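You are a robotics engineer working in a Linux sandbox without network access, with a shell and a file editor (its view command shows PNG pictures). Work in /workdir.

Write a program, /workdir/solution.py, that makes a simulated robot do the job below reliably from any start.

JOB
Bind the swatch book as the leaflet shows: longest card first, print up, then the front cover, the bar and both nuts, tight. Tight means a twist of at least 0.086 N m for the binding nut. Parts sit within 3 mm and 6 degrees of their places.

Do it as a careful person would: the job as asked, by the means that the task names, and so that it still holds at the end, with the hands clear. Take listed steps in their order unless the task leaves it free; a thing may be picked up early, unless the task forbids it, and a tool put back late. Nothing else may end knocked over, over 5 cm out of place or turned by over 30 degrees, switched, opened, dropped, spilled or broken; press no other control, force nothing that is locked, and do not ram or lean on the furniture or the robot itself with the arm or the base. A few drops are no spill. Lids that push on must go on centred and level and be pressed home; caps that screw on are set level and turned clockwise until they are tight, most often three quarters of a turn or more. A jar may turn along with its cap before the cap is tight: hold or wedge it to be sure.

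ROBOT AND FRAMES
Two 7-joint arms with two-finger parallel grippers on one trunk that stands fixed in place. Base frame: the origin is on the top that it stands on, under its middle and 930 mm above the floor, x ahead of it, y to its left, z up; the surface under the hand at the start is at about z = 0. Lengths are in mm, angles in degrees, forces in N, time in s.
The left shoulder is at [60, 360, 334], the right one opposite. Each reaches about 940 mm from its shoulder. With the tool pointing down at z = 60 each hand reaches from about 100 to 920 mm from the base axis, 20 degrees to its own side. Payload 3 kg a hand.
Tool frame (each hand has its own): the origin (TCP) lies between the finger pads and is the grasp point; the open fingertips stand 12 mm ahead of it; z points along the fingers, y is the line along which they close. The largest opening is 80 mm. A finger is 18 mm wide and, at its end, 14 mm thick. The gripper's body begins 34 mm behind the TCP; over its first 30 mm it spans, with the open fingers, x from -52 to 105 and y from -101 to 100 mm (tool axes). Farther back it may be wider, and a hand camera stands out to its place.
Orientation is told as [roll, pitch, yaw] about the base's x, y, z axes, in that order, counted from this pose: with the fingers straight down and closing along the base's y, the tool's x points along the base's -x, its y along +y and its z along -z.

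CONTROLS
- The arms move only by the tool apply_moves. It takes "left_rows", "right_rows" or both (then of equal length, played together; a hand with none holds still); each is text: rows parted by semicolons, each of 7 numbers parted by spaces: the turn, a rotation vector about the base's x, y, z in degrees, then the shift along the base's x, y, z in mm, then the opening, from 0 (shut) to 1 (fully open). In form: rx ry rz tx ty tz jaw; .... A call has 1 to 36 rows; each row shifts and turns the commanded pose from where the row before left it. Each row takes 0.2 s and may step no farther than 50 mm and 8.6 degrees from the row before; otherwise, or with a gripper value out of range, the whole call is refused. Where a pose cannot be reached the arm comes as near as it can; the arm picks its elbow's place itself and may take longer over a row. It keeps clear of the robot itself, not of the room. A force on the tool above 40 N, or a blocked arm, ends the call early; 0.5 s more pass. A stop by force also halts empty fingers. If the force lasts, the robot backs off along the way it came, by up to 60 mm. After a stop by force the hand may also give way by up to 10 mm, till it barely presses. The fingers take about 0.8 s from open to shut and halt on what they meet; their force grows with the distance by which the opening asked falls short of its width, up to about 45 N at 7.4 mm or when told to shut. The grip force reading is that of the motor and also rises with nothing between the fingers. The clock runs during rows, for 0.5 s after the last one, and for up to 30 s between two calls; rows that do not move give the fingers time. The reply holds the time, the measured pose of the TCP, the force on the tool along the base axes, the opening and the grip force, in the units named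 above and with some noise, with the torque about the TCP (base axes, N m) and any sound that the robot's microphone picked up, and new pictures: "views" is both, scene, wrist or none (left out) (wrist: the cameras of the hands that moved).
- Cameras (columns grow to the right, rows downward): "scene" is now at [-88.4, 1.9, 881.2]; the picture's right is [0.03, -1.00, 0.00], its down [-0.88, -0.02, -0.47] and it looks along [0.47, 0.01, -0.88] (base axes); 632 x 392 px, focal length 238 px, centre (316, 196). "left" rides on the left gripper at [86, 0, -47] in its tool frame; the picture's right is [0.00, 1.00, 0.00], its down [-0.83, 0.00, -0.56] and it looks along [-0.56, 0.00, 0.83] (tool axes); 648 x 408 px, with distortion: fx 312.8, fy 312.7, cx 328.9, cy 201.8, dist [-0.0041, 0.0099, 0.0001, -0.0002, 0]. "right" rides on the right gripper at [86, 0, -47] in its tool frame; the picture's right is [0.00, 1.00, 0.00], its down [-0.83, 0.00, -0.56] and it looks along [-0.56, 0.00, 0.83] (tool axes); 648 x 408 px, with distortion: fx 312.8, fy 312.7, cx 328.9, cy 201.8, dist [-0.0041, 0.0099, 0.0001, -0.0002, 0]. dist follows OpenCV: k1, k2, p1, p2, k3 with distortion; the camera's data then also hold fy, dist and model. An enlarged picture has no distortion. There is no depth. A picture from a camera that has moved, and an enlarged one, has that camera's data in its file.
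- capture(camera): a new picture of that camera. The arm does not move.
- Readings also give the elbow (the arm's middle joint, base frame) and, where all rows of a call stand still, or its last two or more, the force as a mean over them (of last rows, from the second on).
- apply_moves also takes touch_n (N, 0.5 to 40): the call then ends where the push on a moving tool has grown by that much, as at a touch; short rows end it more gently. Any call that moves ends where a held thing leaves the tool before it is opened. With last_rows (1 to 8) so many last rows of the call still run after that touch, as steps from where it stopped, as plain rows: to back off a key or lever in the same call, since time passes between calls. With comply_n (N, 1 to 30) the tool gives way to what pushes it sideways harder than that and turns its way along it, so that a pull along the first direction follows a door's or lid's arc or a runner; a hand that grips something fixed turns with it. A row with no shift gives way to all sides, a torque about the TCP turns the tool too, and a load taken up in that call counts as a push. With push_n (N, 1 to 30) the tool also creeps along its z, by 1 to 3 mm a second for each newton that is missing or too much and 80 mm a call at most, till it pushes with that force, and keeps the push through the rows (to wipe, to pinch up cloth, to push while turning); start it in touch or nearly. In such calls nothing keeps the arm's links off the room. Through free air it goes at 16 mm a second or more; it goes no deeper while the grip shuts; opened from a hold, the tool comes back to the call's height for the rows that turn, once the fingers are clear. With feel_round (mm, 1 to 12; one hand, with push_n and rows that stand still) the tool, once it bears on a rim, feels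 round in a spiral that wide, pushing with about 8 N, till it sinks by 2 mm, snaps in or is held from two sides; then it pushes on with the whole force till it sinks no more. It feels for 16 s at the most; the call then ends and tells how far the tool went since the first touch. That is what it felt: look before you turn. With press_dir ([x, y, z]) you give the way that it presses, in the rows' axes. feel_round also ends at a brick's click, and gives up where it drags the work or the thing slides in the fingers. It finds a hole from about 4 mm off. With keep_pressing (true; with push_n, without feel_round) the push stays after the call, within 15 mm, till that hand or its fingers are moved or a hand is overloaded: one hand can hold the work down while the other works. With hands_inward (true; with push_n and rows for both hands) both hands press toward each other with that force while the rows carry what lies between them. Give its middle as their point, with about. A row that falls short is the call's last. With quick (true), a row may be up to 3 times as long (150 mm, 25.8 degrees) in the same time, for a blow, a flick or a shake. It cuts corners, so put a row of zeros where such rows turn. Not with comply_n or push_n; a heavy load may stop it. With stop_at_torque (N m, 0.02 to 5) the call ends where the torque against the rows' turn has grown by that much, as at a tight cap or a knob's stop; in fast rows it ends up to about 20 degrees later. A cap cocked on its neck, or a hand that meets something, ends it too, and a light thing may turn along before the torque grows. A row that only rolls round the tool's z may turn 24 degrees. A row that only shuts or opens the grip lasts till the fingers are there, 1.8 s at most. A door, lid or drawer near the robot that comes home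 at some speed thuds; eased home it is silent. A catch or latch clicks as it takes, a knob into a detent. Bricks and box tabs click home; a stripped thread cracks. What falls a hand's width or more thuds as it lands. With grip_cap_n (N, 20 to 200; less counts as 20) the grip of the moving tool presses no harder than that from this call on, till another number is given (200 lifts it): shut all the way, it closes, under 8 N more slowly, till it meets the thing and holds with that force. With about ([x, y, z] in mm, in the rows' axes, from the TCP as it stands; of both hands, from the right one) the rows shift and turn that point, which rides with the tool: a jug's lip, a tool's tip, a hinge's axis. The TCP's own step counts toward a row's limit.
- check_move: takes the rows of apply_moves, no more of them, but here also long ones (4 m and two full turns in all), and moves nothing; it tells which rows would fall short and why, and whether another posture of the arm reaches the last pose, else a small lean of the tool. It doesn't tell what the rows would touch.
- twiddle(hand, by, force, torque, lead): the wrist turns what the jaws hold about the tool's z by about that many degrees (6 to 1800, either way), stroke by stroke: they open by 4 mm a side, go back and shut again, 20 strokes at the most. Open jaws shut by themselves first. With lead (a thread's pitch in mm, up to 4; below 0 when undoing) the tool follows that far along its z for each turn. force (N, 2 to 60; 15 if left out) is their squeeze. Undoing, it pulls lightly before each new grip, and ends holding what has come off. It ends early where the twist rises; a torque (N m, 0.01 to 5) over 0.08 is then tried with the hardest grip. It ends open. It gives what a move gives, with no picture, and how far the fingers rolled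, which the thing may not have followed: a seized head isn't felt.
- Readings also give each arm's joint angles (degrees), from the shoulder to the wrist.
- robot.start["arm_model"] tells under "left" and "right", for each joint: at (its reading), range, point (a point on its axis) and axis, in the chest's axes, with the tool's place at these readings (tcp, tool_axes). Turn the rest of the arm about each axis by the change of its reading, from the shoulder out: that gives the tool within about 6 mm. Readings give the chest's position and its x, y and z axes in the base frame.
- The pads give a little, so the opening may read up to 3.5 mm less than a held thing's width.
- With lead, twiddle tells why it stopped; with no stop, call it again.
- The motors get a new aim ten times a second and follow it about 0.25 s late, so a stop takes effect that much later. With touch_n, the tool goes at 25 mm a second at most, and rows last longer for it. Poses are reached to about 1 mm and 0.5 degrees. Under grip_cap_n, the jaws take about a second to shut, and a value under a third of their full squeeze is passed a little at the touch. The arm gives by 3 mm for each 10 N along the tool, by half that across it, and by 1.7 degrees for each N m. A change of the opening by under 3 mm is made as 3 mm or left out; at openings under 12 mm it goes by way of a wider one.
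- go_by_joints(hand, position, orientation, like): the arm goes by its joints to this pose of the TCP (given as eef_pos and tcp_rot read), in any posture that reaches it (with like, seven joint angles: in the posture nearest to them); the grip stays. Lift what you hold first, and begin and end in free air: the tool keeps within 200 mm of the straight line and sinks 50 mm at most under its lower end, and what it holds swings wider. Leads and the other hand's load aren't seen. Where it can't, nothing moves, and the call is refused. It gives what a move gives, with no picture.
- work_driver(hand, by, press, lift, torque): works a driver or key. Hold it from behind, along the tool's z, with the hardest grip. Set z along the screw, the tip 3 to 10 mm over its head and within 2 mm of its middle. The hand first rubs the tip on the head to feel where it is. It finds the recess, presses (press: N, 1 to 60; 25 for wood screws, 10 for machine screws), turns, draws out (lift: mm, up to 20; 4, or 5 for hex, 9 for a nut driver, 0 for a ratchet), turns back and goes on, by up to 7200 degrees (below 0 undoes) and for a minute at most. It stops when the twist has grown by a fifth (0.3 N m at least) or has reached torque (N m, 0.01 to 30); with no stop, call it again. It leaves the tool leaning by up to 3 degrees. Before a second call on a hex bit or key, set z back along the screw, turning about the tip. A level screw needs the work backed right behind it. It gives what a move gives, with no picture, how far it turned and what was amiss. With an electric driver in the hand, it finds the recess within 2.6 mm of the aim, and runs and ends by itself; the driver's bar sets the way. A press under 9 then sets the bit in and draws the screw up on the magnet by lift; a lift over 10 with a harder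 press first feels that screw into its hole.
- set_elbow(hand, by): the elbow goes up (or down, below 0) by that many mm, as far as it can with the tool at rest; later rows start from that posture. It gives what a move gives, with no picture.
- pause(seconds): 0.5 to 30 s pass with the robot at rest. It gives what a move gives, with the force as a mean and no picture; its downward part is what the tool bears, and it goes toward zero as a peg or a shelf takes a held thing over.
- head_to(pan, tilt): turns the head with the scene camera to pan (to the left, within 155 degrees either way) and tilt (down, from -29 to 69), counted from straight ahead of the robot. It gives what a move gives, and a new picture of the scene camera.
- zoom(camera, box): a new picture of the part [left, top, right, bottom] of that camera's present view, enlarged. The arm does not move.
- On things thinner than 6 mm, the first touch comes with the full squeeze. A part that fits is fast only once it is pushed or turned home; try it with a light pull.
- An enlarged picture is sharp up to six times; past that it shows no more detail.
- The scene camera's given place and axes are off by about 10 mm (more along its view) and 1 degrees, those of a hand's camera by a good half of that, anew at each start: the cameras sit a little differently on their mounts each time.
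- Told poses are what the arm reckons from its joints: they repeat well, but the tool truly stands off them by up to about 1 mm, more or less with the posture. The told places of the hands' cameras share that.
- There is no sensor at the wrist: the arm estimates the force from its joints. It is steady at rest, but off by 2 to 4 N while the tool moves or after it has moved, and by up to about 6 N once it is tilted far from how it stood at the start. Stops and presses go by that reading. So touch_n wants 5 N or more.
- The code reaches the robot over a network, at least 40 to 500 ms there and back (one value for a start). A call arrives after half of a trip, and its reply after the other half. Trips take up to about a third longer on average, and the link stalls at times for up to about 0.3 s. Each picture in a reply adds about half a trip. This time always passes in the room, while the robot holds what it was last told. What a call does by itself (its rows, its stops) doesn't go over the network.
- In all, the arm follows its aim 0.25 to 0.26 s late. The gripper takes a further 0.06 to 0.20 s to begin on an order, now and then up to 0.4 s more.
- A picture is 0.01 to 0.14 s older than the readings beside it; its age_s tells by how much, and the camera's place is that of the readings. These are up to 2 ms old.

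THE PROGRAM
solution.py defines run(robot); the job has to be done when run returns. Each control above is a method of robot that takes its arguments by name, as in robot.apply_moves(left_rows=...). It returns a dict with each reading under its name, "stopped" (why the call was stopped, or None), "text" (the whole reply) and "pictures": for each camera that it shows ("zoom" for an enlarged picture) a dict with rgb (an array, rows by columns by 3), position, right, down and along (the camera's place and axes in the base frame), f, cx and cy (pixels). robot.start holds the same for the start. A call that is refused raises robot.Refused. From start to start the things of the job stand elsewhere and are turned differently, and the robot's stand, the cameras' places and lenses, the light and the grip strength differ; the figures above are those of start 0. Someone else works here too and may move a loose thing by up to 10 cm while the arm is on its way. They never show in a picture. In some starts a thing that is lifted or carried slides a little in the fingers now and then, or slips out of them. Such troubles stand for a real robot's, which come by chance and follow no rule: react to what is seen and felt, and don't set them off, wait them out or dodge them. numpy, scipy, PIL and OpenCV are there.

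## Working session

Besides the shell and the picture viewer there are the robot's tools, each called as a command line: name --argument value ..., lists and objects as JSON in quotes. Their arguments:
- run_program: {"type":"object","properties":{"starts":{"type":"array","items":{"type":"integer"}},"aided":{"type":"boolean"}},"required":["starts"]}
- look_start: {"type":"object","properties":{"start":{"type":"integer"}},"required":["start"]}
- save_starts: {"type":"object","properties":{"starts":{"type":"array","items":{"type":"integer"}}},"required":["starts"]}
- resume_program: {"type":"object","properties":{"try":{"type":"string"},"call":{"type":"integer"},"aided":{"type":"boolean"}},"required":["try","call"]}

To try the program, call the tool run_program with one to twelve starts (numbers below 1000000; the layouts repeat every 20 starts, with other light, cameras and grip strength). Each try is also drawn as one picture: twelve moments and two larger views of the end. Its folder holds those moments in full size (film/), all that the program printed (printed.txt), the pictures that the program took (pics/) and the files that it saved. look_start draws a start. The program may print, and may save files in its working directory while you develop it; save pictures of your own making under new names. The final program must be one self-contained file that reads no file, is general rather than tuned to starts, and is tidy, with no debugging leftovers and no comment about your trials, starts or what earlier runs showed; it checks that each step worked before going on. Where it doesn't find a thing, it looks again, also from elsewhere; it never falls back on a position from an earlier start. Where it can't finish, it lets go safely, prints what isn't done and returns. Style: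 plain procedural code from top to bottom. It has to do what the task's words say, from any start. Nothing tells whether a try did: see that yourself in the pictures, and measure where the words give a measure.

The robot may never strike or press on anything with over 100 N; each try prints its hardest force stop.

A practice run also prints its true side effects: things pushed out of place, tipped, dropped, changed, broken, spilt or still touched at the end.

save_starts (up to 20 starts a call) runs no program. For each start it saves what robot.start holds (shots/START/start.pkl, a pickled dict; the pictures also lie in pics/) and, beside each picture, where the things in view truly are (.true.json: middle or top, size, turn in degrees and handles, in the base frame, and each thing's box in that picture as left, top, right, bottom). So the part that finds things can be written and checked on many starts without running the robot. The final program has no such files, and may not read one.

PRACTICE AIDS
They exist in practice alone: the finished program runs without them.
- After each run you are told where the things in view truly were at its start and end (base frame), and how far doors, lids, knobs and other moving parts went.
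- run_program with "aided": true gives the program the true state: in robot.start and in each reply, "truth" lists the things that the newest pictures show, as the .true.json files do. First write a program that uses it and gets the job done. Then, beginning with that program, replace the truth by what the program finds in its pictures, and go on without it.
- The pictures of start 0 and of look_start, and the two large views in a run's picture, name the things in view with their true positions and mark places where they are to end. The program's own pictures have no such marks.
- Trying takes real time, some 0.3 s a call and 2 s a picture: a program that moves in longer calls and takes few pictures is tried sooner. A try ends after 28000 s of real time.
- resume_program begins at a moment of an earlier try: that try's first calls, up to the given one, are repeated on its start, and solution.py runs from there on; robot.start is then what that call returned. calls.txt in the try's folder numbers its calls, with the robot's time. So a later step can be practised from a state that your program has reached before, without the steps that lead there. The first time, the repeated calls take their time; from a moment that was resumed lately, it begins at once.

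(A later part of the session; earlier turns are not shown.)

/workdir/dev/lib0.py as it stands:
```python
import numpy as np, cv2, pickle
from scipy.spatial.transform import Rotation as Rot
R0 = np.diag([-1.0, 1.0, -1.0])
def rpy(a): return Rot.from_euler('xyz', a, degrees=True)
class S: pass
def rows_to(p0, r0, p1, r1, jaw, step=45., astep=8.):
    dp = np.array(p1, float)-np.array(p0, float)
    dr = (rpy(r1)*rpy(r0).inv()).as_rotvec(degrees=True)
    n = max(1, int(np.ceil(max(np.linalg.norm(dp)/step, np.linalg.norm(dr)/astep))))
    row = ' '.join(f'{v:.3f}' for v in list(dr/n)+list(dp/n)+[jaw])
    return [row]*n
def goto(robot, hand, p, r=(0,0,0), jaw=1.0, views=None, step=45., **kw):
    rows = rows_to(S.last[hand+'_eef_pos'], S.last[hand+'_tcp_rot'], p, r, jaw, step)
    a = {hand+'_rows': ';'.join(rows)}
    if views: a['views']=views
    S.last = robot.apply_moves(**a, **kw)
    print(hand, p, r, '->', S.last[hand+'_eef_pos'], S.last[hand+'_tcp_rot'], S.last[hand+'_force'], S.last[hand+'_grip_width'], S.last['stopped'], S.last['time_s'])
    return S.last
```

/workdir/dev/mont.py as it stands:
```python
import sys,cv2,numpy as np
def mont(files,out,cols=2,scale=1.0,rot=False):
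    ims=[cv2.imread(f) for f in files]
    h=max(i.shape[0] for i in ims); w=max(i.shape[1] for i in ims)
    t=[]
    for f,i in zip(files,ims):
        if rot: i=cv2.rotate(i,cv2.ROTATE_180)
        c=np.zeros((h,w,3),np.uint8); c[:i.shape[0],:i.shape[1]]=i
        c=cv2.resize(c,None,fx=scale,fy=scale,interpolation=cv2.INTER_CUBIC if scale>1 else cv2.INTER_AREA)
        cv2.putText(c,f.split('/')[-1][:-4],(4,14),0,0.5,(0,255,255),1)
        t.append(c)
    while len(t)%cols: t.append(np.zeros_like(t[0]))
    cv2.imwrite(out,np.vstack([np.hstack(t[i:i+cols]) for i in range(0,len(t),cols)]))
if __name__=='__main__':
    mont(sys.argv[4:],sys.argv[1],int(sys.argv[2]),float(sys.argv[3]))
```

View /workdir/pics/m1.png

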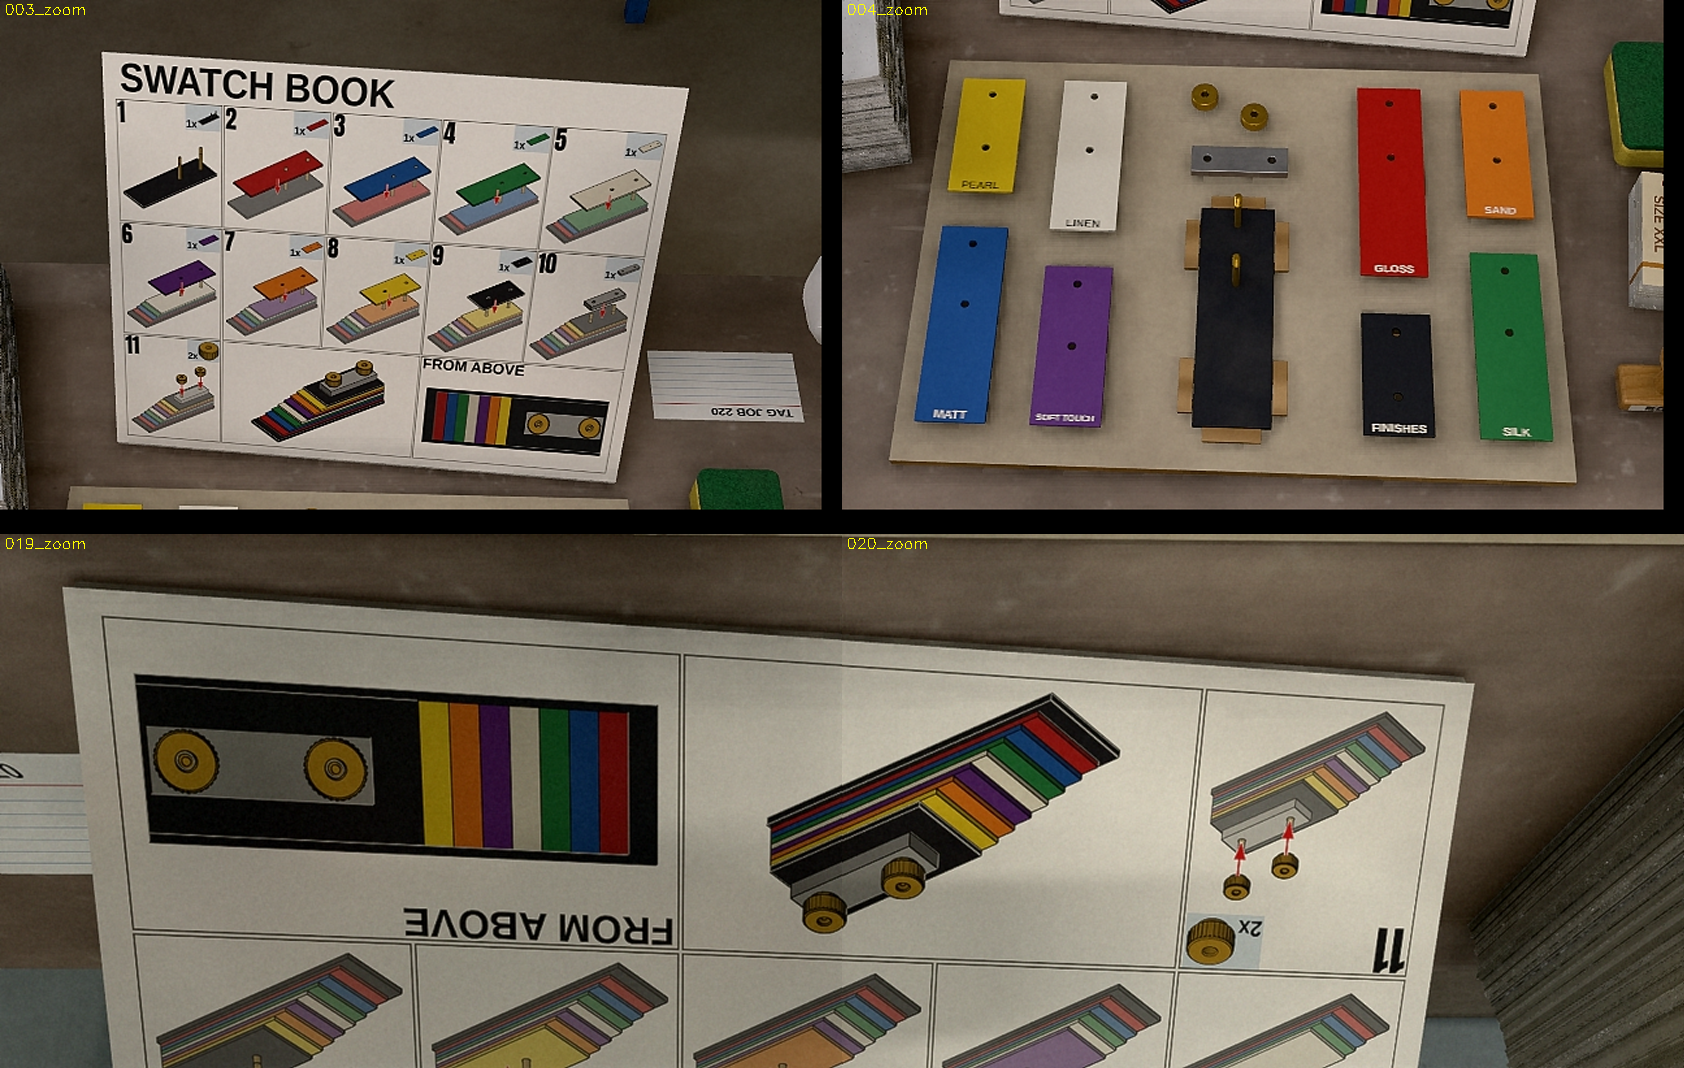

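View /workdir/pics/m2.png

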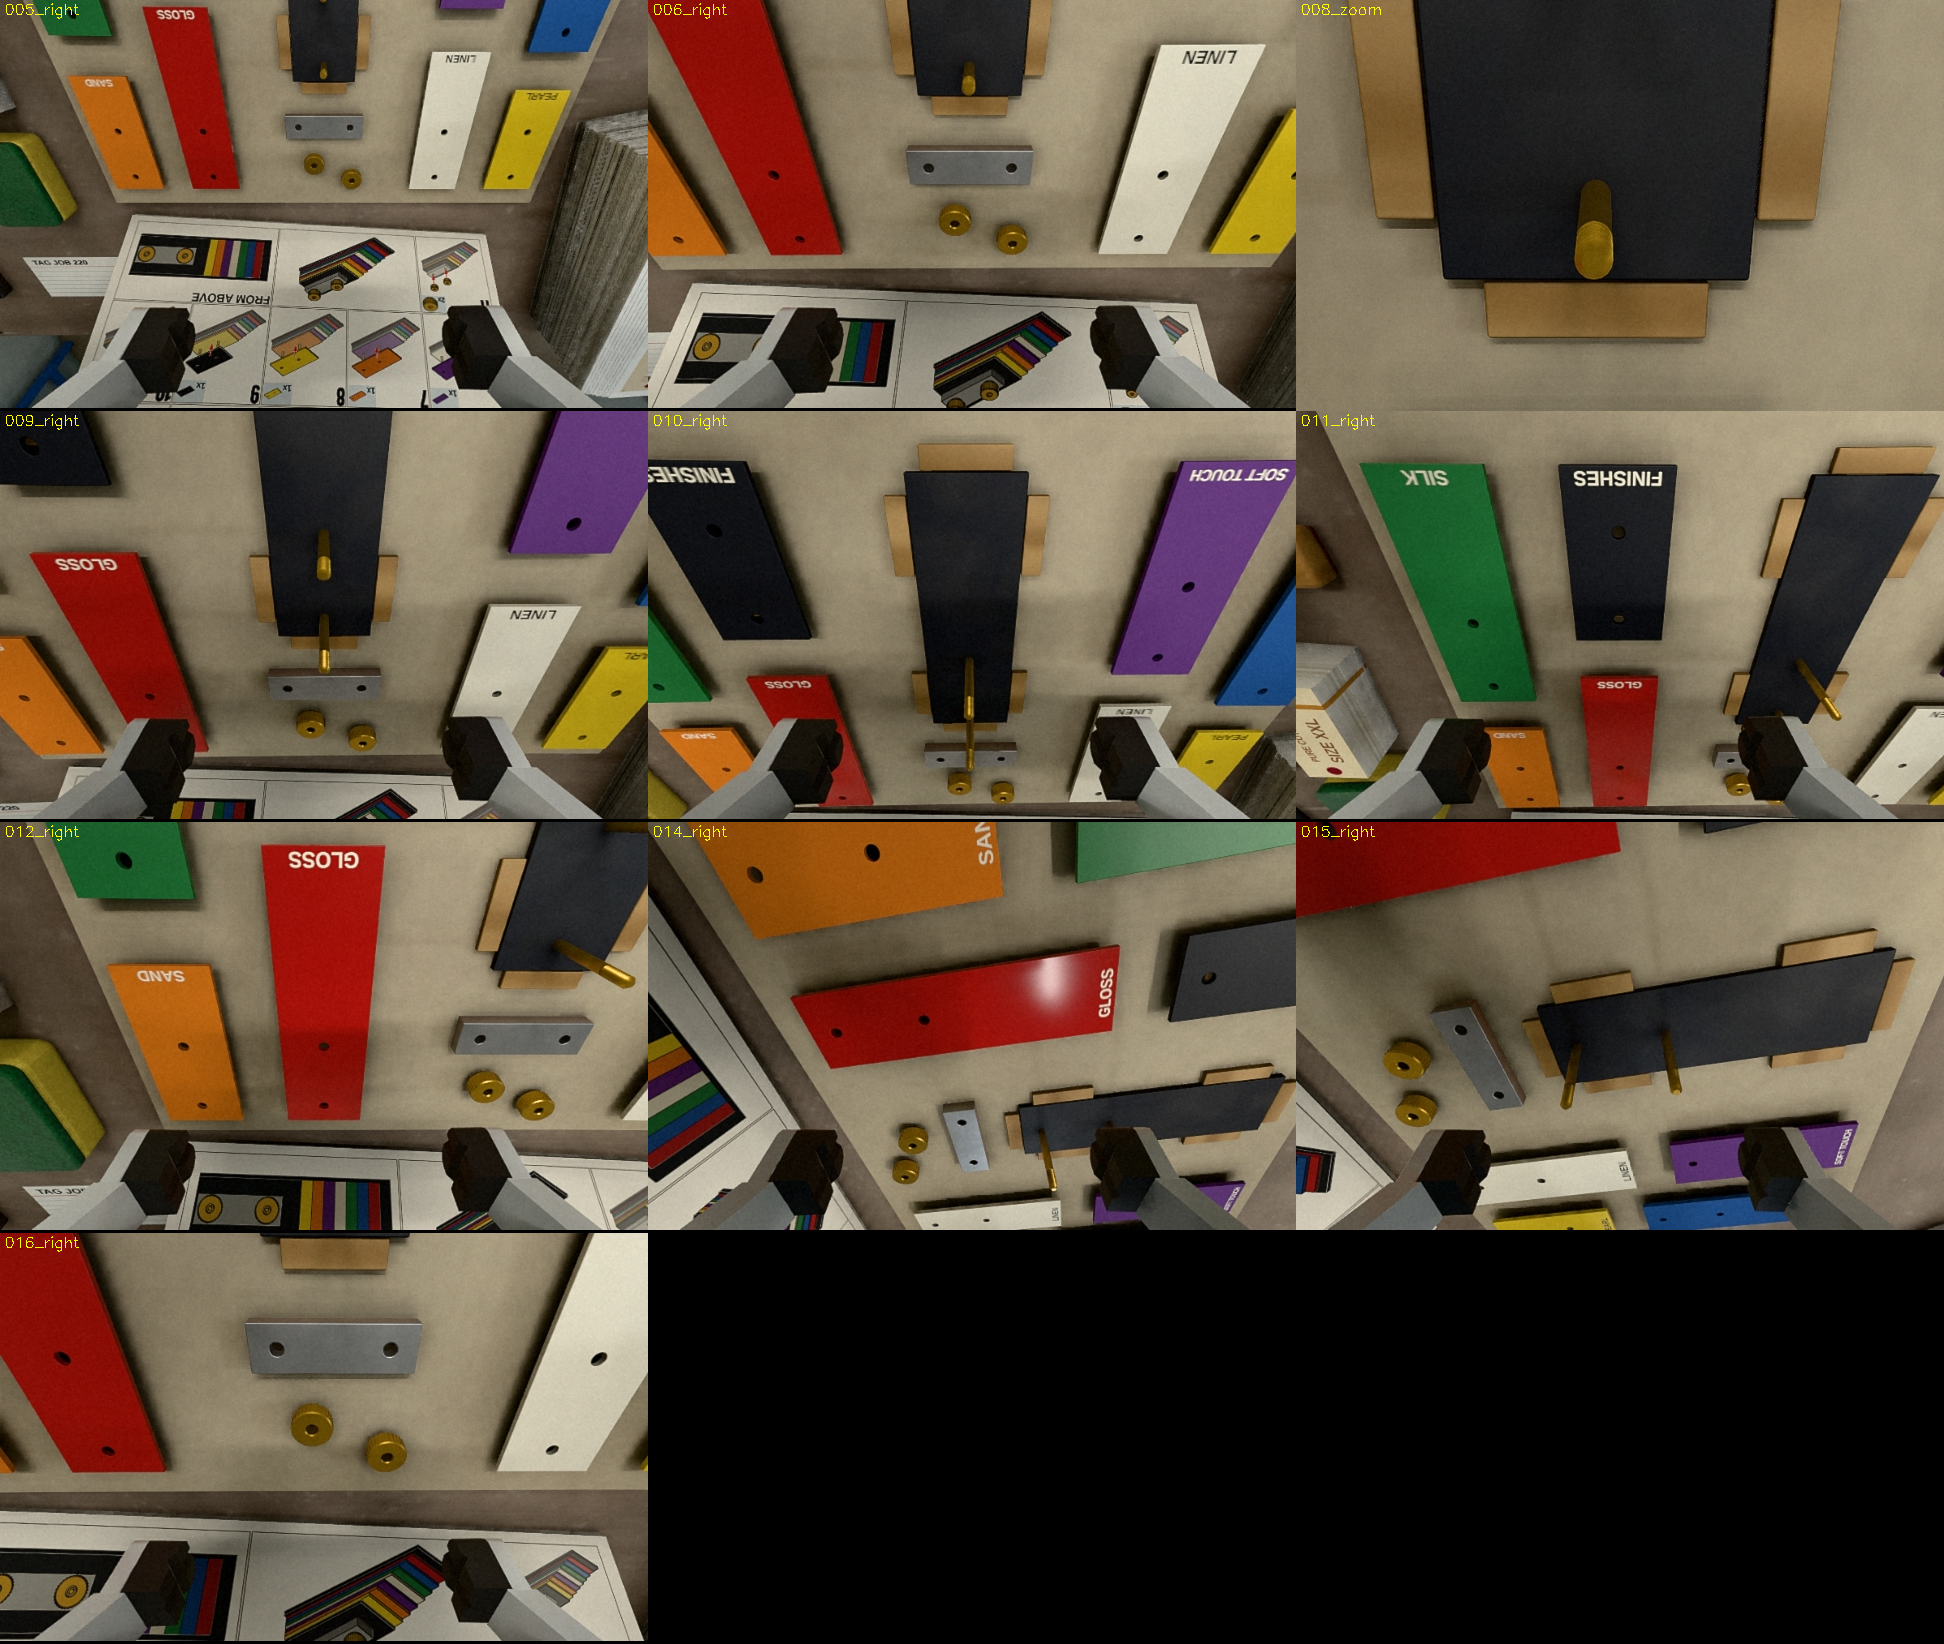

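```bash
cd /workdir; cat >> dev/lib0.py <<'EOF'
def proj(pic, P):
    d = np.array(P, float)-pic['position']
    return np.array([pic['cx']+pic['f']*(d@pic['right'])/(d@pic['along']), pic['cy']+pic['f']*(d@pic['down'])/(d@pic['along'])])
def zoom_at(robot, hand, P, k=4):
    u,v = proj(S.last['pictures'][hand], P)
    w,h=648/k,408/k
    l=min(max(u-w/2,0),648-w); t=min(max(v-h/2,0),408-h)
    return robot.zoom(camera=hand, box=[int(l),int(t),int(l+w),int(t+h)])
EOF
cat dev/lib0.py > solution.py; cat >> solution.py <<'EOF'
def run(robot):
    S.last = robot.start
    goto(robot,'left',[400,330,330])
    goto(robot,'right',[400,-100,200])
    goto(robot,'right',[372,-20,120],(0,0,90))
    goto(robot,'right',[372,-20,85],(0,0,90), views='wrist')
    zoom_at(robot,'right',[372,5,45],2.2)
    zoom_at(robot,'right',[397,5,55],6)
    zoom_at(robot,'right',[347,5,52],6)
    goto(robot,'right',[372,-60,110],(25,0,90), views='wrist')
    goto(robot,'right',[372,-60,110],(0,-30,90), views='wrist')
    zoom_at(robot,'right',[372,5,40],3)
    goto(robot,'right',[372,-60,130],(0,0,0))
    goto(robot,'right',[190,-107,60],(0,-20,0), views='wrist')
    zoom_at(robot,'right',[240,-107,15],2.5)
    goto(robot,'right',[300,-107,130],(0,0,0))
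    goto(robot,'right',[510,-107,70],(0,0,0), views='wrist')
    zoom_at(robot,'right',[452,-107,22],6)
    goto(robot,'right',[510,5,70],(0,0,0), views='wrist')
    zoom_at(robot,'right',[450,30,19],6)
    zoom_at(robot,'right',[488,-5,23],4)
    goto(robot,'right',[470,5,80],(0,0,0), jaw=0.6, views='wrist')
    goto(robot,'right',[470,5,80],(0,0,0), jaw=0.25, views='wrist')
    goto(robot,'right',[470,5,80],(0,0,0), jaw=0.0, views='wrist')
EOF
```

```text
(no output)
```

run_program --starts '[0]'

```text
start 0: the program ran to its end; ended at 35 s after 22 calls; force stops 0; side effects: none; picture: runs/004_start0/film.png
truly, at the start (base frame, mm): back cover middle [325.0, 5.0, 34.0], turned -90.0 degrees; red sample card middle [435.0, -107.0, 21.0], turned -90.0 degrees; blue sample card middle [310.0, 195.0, 21.0], turned -90.0 degrees; green sample card middle [305.0, -185.0, 21.0], turned -90.0 degrees; white sample card middle [450.0, 117.0, 21.0], turned -90.0 degrees; purple sample card middle [295.0, 117.0, 21.0], turned -90.0 degrees; orange sample card middle [460.0, -185.0, 21.0], turned -90.0 degrees; yellow sample card middle [465.0, 195.0, 21.0], turned -90.0 degrees; front cover middle [280.0, -107.0, 21.0], turned -90.0 degrees; binding bar middle [450.0, 5.0, 15.0], turned 0.0 degrees; binding nut middle [505.0, 33.0, 17.0], turned -90.0 degrees; binding nut middle [488.0, -5.0, 17.0], turned 88.0 degrees; sponge middle [510.0, -310.0, 16.0]; printed sheet middle [555.0, 509.0, 113.0], its own corners [[750.0, 316.0, 113.0], [658.0, 764.0, 113.0], [359.0, 702.0, 113.0], [452.0, 255.0, 113.0]], 100% lying open; outsize tag pack middle [390.0, -300.0, 18.0], turned 174.0 degrees; printed sheet middle [555.0, 513.0, 114.0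], its own corners [[749.0, 318.0, 114.0], [660.0, 766.0, 114.0], [361.0, 707.0, 114.0], [450.0, 259.0, 114.0]], 100% lying open
truly, at the end (base frame, mm): back cover middle [325.0, 5.0, 34.0], turned -90.0 degrees; red sample card middle [435.0, -107.0, 21.0], turned -90.0 degrees; blue sample card middle [310.0, 195.0, 21.0], turned -90.0 degrees; white sample card middle [450.0, 117.0, 21.0], turned -90.0 degrees; purple sample card middle [295.0, 117.0, 21.0], turned -90.0 degrees; yellow sample card middle [465.0, 195.0, 21.0], turned -90.0 degrees; binding bar middle [450.0, 5.0, 15.0], turned 0.0 degrees; binding nut middle [505.0, 33.0, 17.0], turned -90.0 degrees; binding nut middle [488.0, -5.0, 17.0], turned 88.0 degrees; beige work board middle [375.0, 5.0, 10.0], turned -90.0 degrees; swatch book leaflet middle [672.0, -14.0, 133.0], turned -94.0 degrees; printed sheet middle [555.0, 509.0, 113.0], its own corners [[750.0, 316.0, 113.0], [658.0, 764.0, 113.0], [359.0, 702.0, 113.0], [452.0, 255.0, 113.0]], 100% lying open; printed sheet middle [555.0, 513.0, 114.0], its own corners [[749.0, 318.0, 114.0], [660.0, 766.0, 114.0], [361.0, 707.0, 114.0], [450.0, 259.0, 114.0]], 100% lying open; printed sheet middle [555.0, 516.0, 115.0], its own corners [[750.0, 322.0, 115.0], [659.0, 770.0, 114.0], [360.0, 710.0, 114.0], [451.0, 262.0, 114.0]], 100% lying open; printed sheet middle [555.0, 519.0, 115.0], its own corners [[748.0, 324.0, 115.0], [661.0, 773.0, 115.0], [361.0, 714.0, 115.0], [449.0, 266.0, 115.0]], 100% lying open; printed sheet middle [555.0, 522.0, 116.0], its own corners [[749.0, 328.0, 116.0], [660.0, 776.0, 116.0], [361.0, 717.0, 116.0], [450.0, 269.0, 116.0]], 100% lying open
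left [400, 330, 330] (0, 0, 0) -> [399.9, 329.8, 329.3] [-0.1, -0.2, 0.0] [1.4, 0.8, 0.5] 80.0 None 1.7
right [400, -100, 200] (0, 0, 0) -> [399.1, -100.1, 199.7] [-0.1, -0.1, 0.0] [-0.5, 1.0, 1.6] 80.0 None 3.7
right [372, -20, 120] (0, 0, 90) -> [372.5, -19.6, 120.8] [0.1, 0.1, 90.0] [-1.7, 1.6, -0.1] 80.0 None 6.9
right [372, -20, 85] (0, 0, 90) -> [371.3, -20.2, 84.9] [0.1, 0.2, 90.1] [-0.1, 0.2, 0.9] 80.0 None 8.0
right [372, -60, 110] (25, 0, 90) -> [372.7, -59.7, 109.7] [25.1, -0.3, 89.8] [-0.6, 0.3, -0.1] 80.0 None 11.3
right [372, -60, 110] (0, -30, 90) -> [371.5, -60.4, 110.1] [-0.3, -29.9, 89.9] [0.9, 1.6, 0.3] 80.0 None 13.4
right [372, -60, 130] (0, 0, 0) -> [371.6, -60.4, 130.7] [0.1, 0.0, -0.1] [-1.2, 1.9, -0.1] 80.0 None 17.4
right [190, -107, 60] (0, -20, 0) -> [190.6, -107.2, 60.9] [0.1, -20.0, 0.0] [-1.1, 0.0, 1.1] 80.0 None 22.0
right [300, -107, 130] (0, 0, 0) -> [299.8, -107.2, 129.3] [0.0, 0.1, 0.3] [-0.9, 0.5, 1.1] 80.0 None 24.3
right [510, -107, 70] (0, 0, 0) -> [509.8, -107.1, 69.6] [-0.1, 0.2, 0.2] [-1.4, -0.3, 0.4] 80.0 None 26.1
right [510, 5, 70] (0, 0, 0) -> [510.0, 5.4, 69.8] [-0.2, -0.1, -0.4] [-1.2, 0.1, 1.6] 80.0 None 28.2
right [470, 5, 80] (0, 0, 0) -> [470.4, 5.4, 79.9] [0.2, -0.2, 0.0] [-0.7, -0.4, 0.9] 48.1 None 30.9
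right [470, 5, 80] (0, 0, 0) -> [470.4, 4.3, 80.3] [0.2, -0.2, 0.0] [-0.8, -0.1, 1.7] 19.9 None 32.6
right [470, 5, 80] (0, 0, 0) -> [469.5, 5.7, 80.0] [-0.3, 0.1, 0.0] [-0.7, -0.4, 0.9] 0.0 None 34.3
```

```bash
cd /workdir; P=runs/004_start0/pics; python3 dev/mont.py pics/m2.png 3 1 $(ls $P/*.png | grep -v 000_)
```

```text
(no output)
```

View /workdir/pics/m2.png

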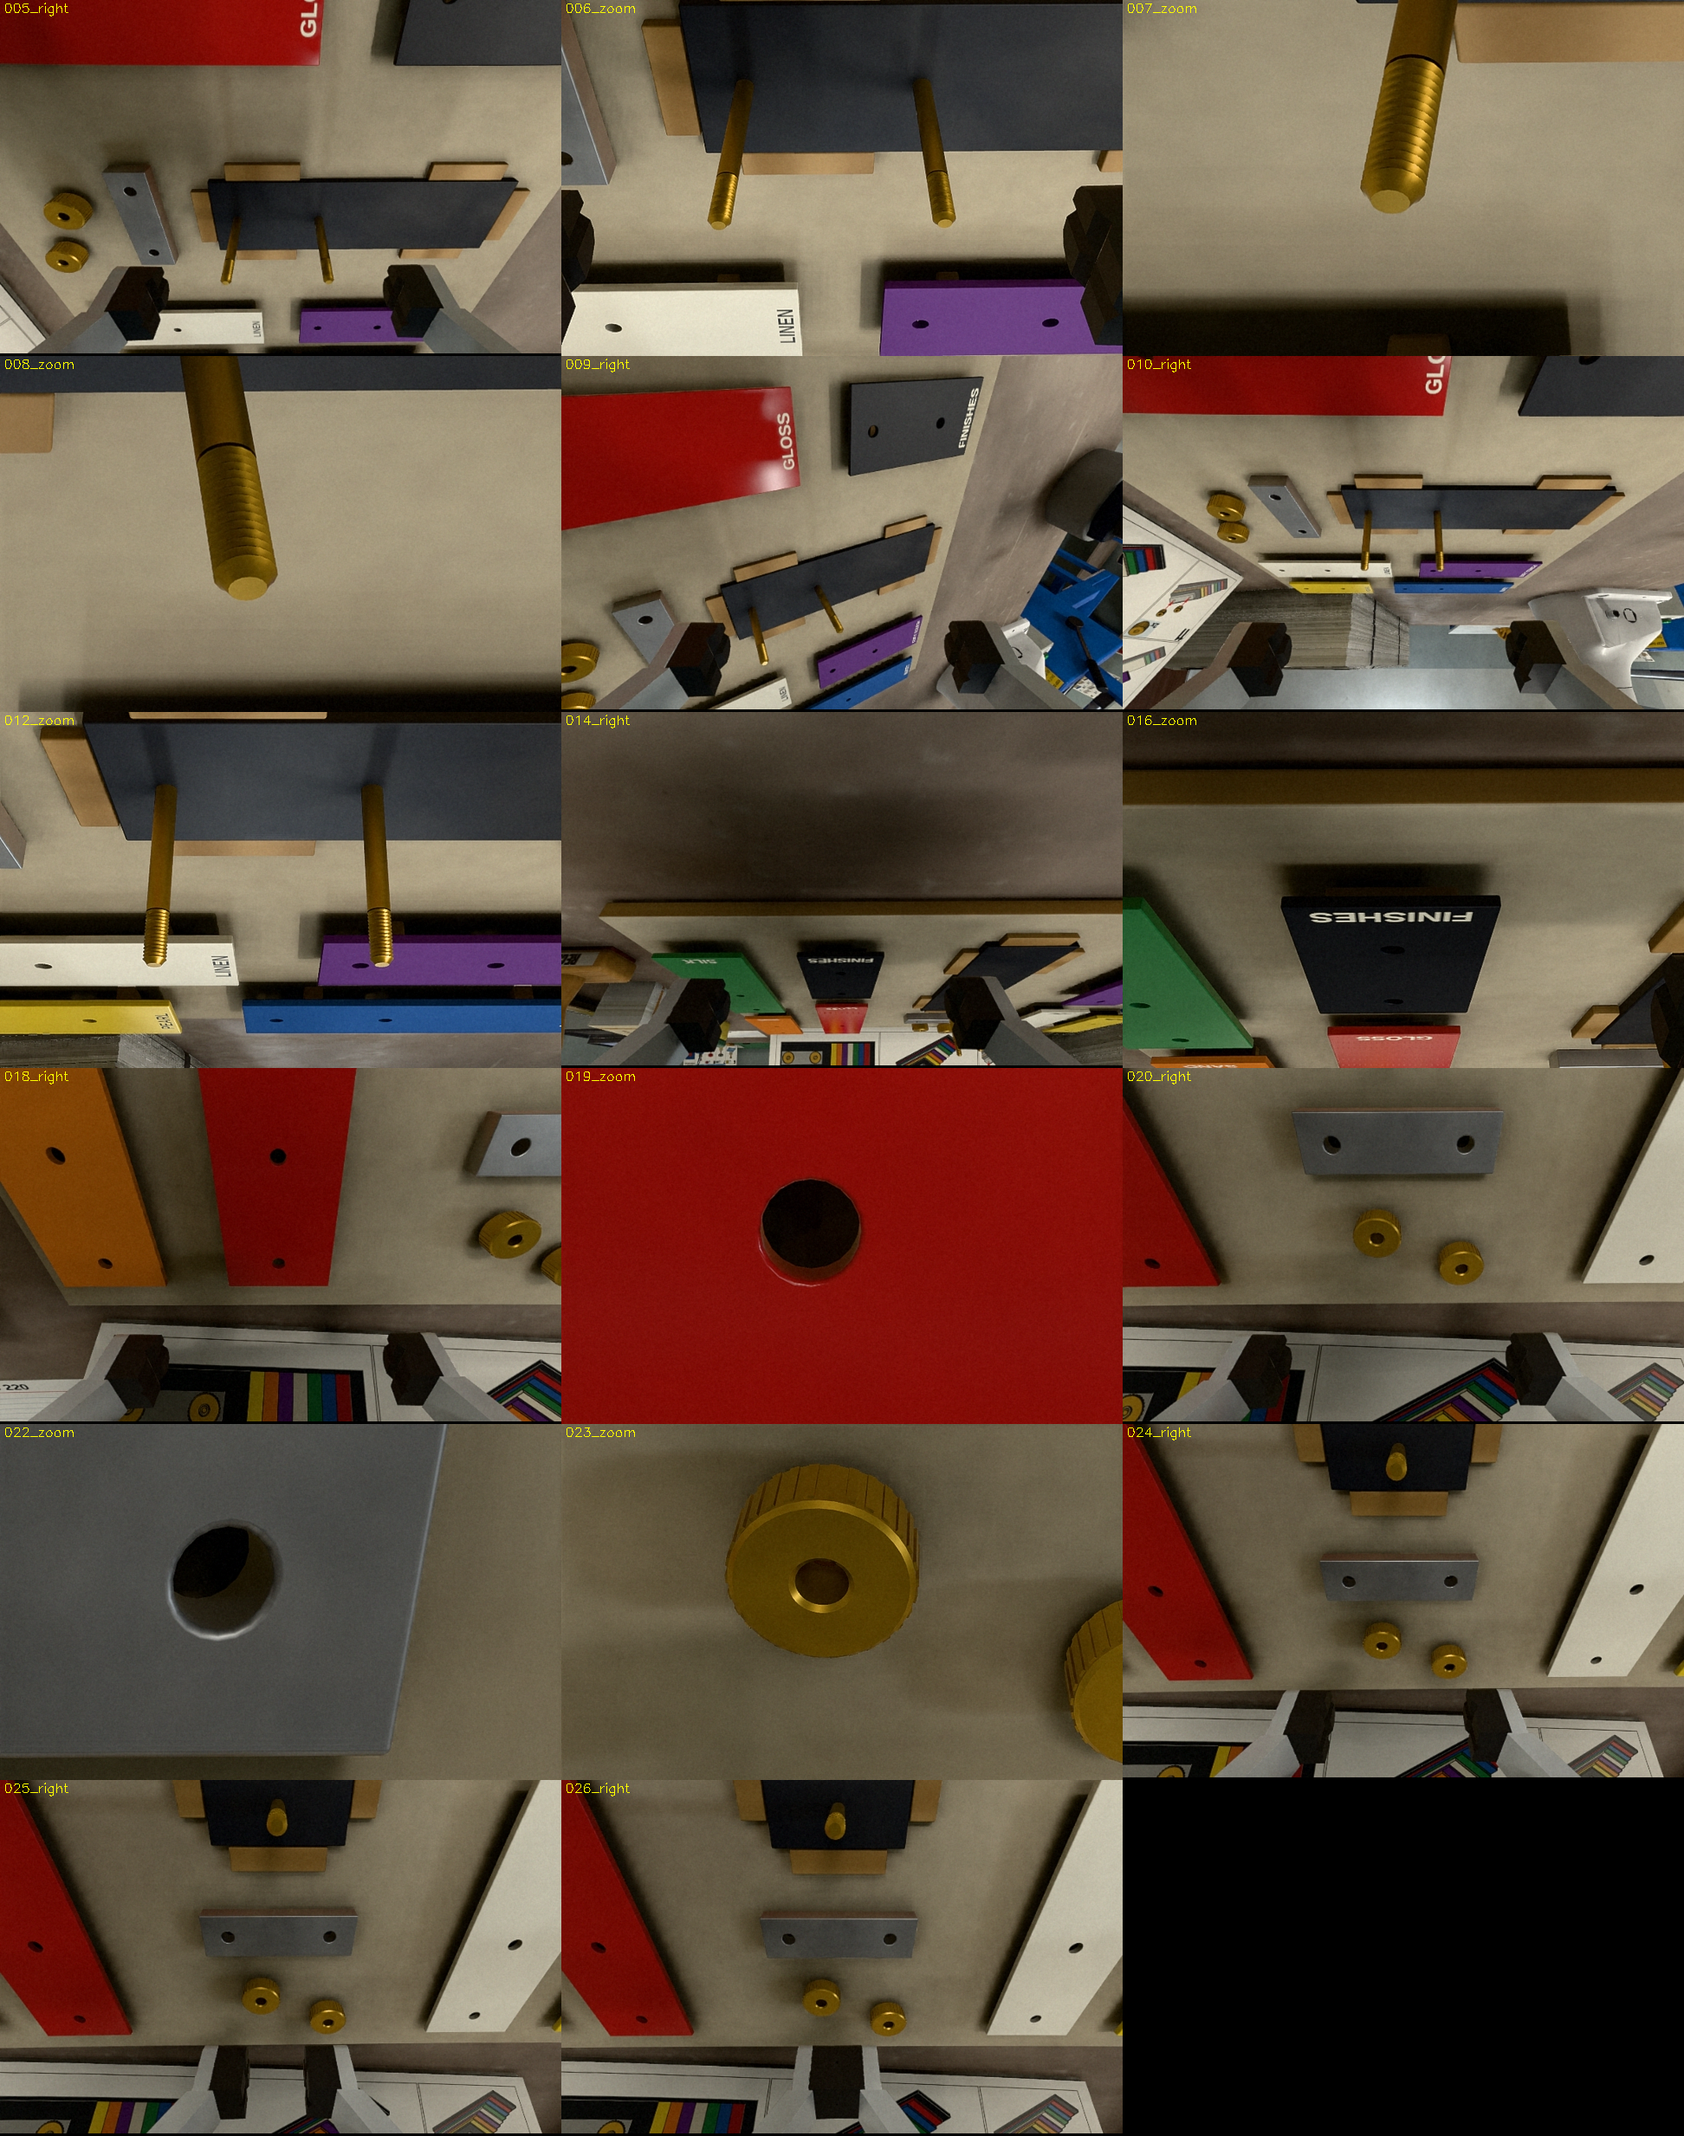

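```bash
cd /workdir; python3 -c "
import json,pickle
for s in range(20):
    T={}
    for c in ['scene','left','right']:
        d=json.load(open(f'shots/{s}/pics/000_{c}.true.json'))
        for t in d['things']:
            T[(t['name'],tuple(t['centre']))]=t
    bc=[t for t in T.values() if t['name']=='back cover'][0]
    x0,y0=bc['centre'][0]-325,bc['centre'][1]
    o=[]
    seen=set()
    for t in T.values():
        n=t['name']
        if 'sample' in n or 'cover' in n or 'bind' in n or 'leaf' in n or 'job' in n: continue
        if n=='printed sheet':
            if n in seen: continue
            seen.add(n)
            o.append((n,[(c[0]-x0,c[1]-y0) for c in t['corners']])); continue
        o.append((n,t['centre'][0]-x0,t['centre'][1]-y0,t['centre'][2],t.get('size'),t.get('yaw')))
    print(s,x0,y0,o)
" | sed 's/\.0//g'; python3 dev/mont.py pics/m1.png 2 1.5 runs/004_start0/pics/012_zoom.png runs/004_start0/pics/007_zoom.png runs/003_start0/pics/002_scene.png runs/003_start0/pics/005_right.png
```

```text
0 0 5 [('sponge', 510, -315, 16, None, None), ('printed sheet', [(359, 697), (452, 250), (750, 311), (658, 759)]), ('outsize tag pack', 390, -305, 18, [92, 39, 36], 174)]
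1 0 -45 [('sponge', 510, -315, 16, None, None), ('outsize tag pack', 390, -305, 18, [92, 39, 36], 174), ('rubber stamp', 280, -295, 39, [62, 32, 78], -90)]
2 0 5 [('printed sheet', [(359, 697), (452, 249), (751, 311), (658, 759)]), ('printed sheet bundle', 556, 504, 102, [457, 308, 23], 101)]
3 0 5 [('sponge', 510, -315, 16, None, None), ('outsize tag pack', 390, -305, 18, [92, 39, 36], 174), ('printed sheet', [(359, 697), (452, 249), (751, 311), (658, 759)])]
4 0 55 [('printed sheet', [(359, 697), (452, 249), (751, 311), (658, 759)])]
5 0 -45 [('sponge', 510, -315, 16, None, None), ('outsize tag pack', 390, -305, 18, [92, 39, 36], 174), ('rubber stamp', 280, -295, 39, [62, 32, 78], -90)]
6 0 5 [('printed sheet', [(359, 697), (452, 249), (751, 311), (658, 759)])]
7 0 5 [('sponge', 510, -315, 16, None, None), ('outsize tag pack', 390, -305, 18, [92, 39, 36], 174)]
8 0 5 [('sponge', 510, -315, 16, None, None), ('printed sheet', [(359, 697), (452, 249), (751, 311), (658, 759)])]
9 -50 55 [('printed sheet', [(359, 697), (452, 249), (751, 311), (658, 759)])]
10 0 5 [('sponge', 510, -315, 16, None, None), ('outsize tag pack', 390, -305, 18, [92, 39, 36], 174)]
11 0 -95 [('sponge', 510, -315, 16, None, None), ('outsize tag pack', 390, -305, 18, [92, 39, 36], 174), ('printed sheet', [(359, 697), (452, 250), (751, 311), (658, 759)])]
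12 0 -95 [('sponge', 510, -315, 16, None, None), ('outsize tag pack', 390, -305, 18, [92, 39, 36], 174), ('printed sheet', [(359, 697), (452, 249), (751, 311), (658, 759)])]
13 0 5 [('printed sheet', [(359, 697), (452, 249), (751, 311), (658, 759)]), ('printed sheet bundle', 556, 504, 102, [457, 308, 23], 101)]
14 0 5 [('sponge', 510, -315, 16, None, None), ('printed sheet', [(359, 697), (452, 249), (751, 311), (658, 759)])]
15 0 -95 [('sponge', 510, -315, 16, None, None), ('outsize tag pack', 390, -305, 18, [92, 39, 36], 174), ('printed sheet', [(359, 697), (452, 250), (751, 311), (658, 759)])]
16 0 -45 [('printed sheet', [(359, 697), (452, 249), (751, 311), (658, 759)]), ('sponge', 510, -315, 16, None, None)]
17 0 -45 [('printed sheet', [(359, 697), (452, 249), (751, 311), (658, 759)]), ('printed sheet bundle', 556, 504, 102, [457, 308, 23], 101)]
18 0 105 [('sponge', 510, -315, 16, None, None), ('beige work board', 375, 0, 10, [460, 330, 19], -90)]
19 0 5 [('sponge', 510, -315, 16, None, None), ('outsize tag pack', 390, -305, 18, [92, 39, 36], 174), ('rubber stamp', 280, -295, 39, [62, 32, 78], -90)]
```

View /workdir/pics/m1.png

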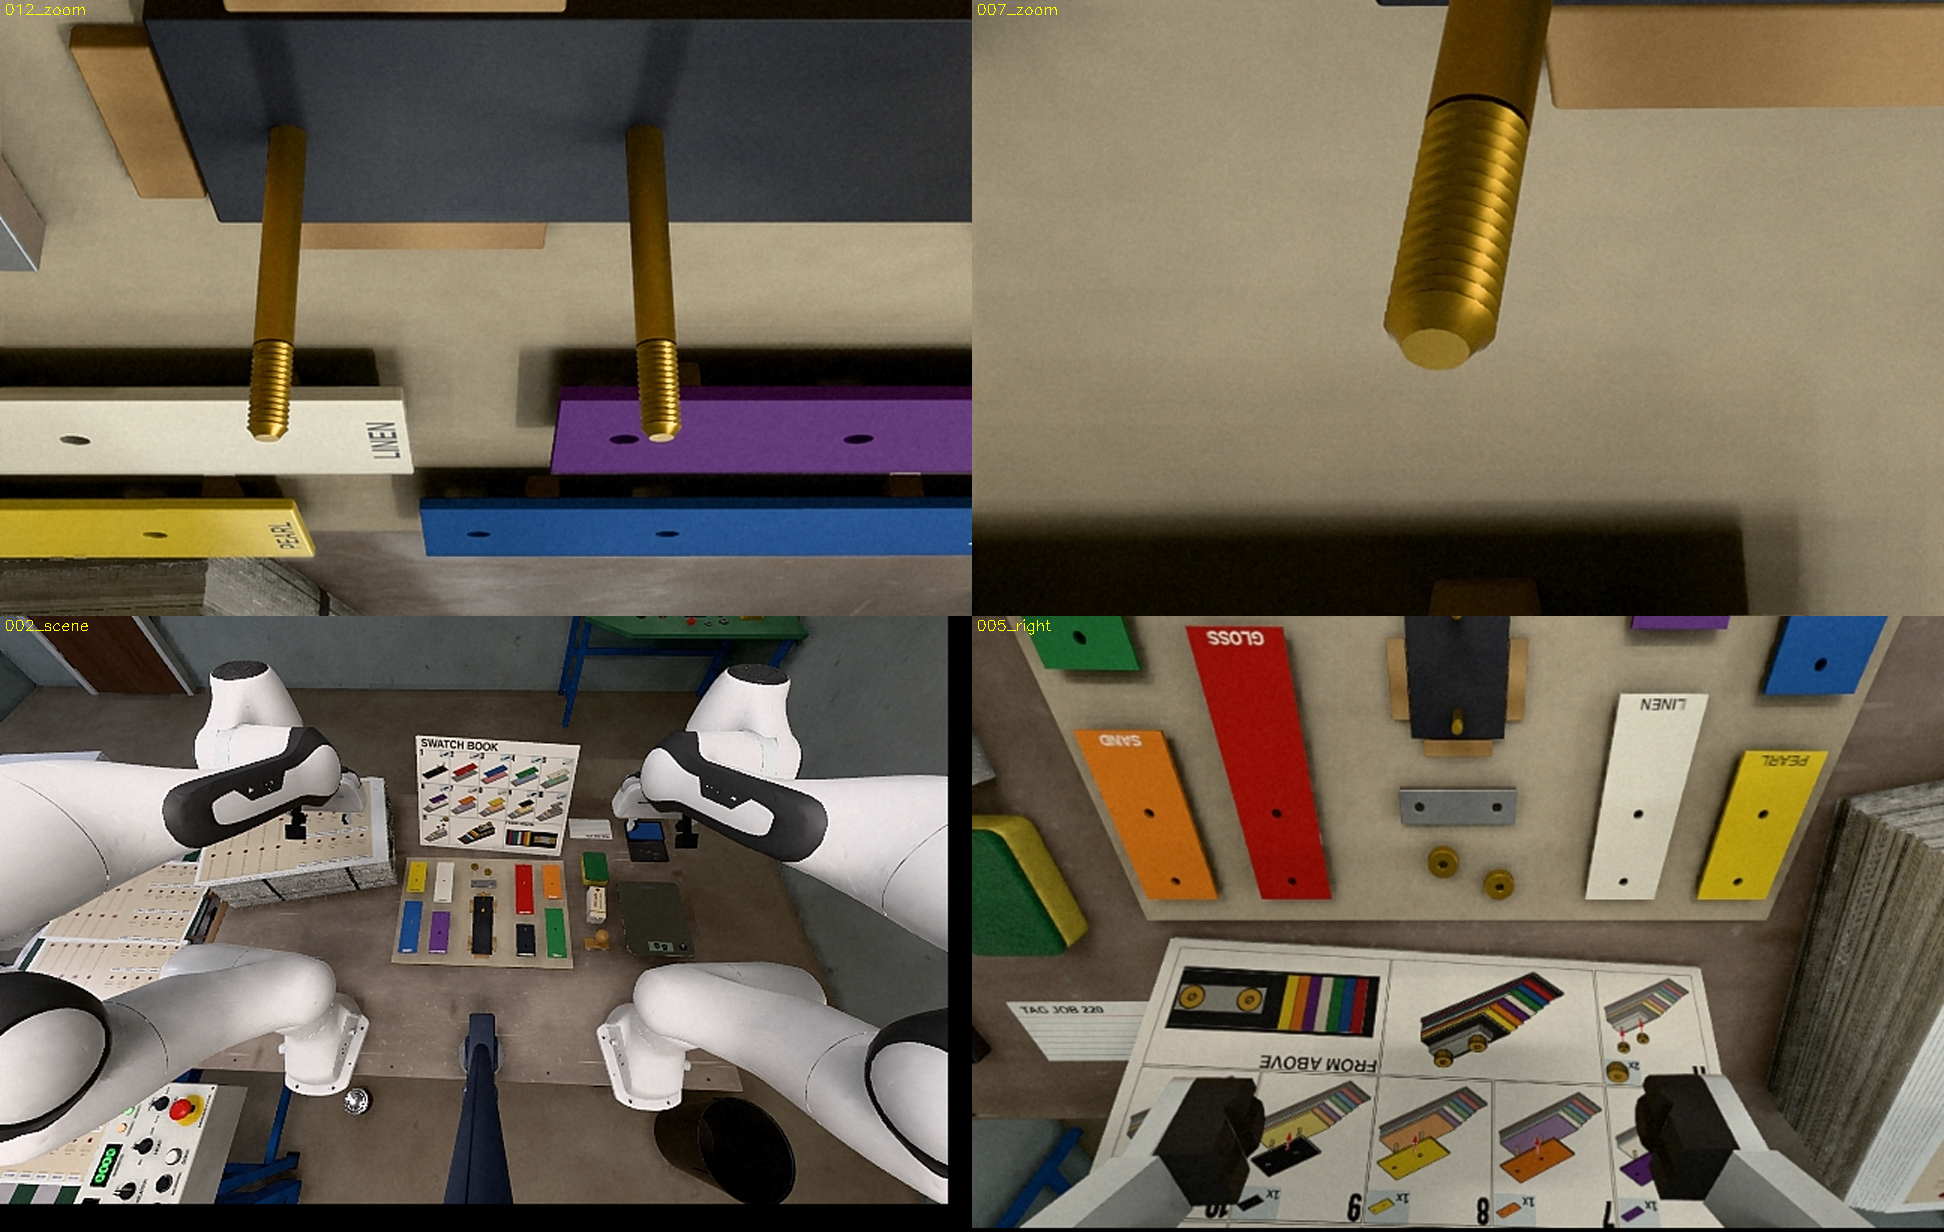

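```bash
cd /workdir; cat dev/lib0.py > solution.py; cat >> solution.py <<'EOF'
def rel(robot, hand, rows, **kw):
    S.last = robot.apply_moves(**{hand+'_rows': ';'.join(' '.join(f'{v:.3f}' for v in r) for r in rows)}, **kw)
    print('rel', rows[0], len(rows), '->', S.last[hand+'_eef_pos'], S.last[hand+'_tcp_rot'], S.last[hand+'_force'], S.last[hand+'_grip_width'], S.last['stopped'], S.last['time_s'])
def run(robot):
    S.last = robot.start
    goto(robot,'left',[400,330,330])
    goto(robot,'right',[400,-100,200])
    goto(robot,'right',[373,5,90])
    for i in range(8):
        S.last=robot.pause(seconds=0.5); print('pause', S.last['right_eef_pos'], S.last['right_tcp_rot'], S.last['right_force'], S.last['time_s'])
    for i in range(4): rel(robot,'right',[[0,0,0,0,0,0,1]])
    for i in range(6): rel(robot,'right',[[0,0,0,0.3,0,0,1]])
    for i in range(6): rel(robot,'right',[[0,0,0,0,-0.3,0,1]])
    for i in range(6): rel(robot,'right',[[0,0,0,0,0,-2,1]])
    for i in range(3): rel(robot,'right',[[0,0,0,0,0,1,1]]*6)
    for i in range(3): rel(robot,'right',[[0,0,0,0,0,-1,1]]*6+[[0,0,0,0,0,0,1]]*4)
    goto(robot,'right',[373,-60,200])
    goto(robot,'left',[373,200,200],(0,-50,-90), views='wrist')
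    goto(robot,'right',[373,-60,200],(0,0,90))
    robot.capture(camera='left')
    goto(robot,'right',[373,-60,200],(0,0,180))
    robot.capture(camera='left')
    robot.zoom(camera='scene', box=[255,90,395,200])
EOF
```

```text
(no output)
```

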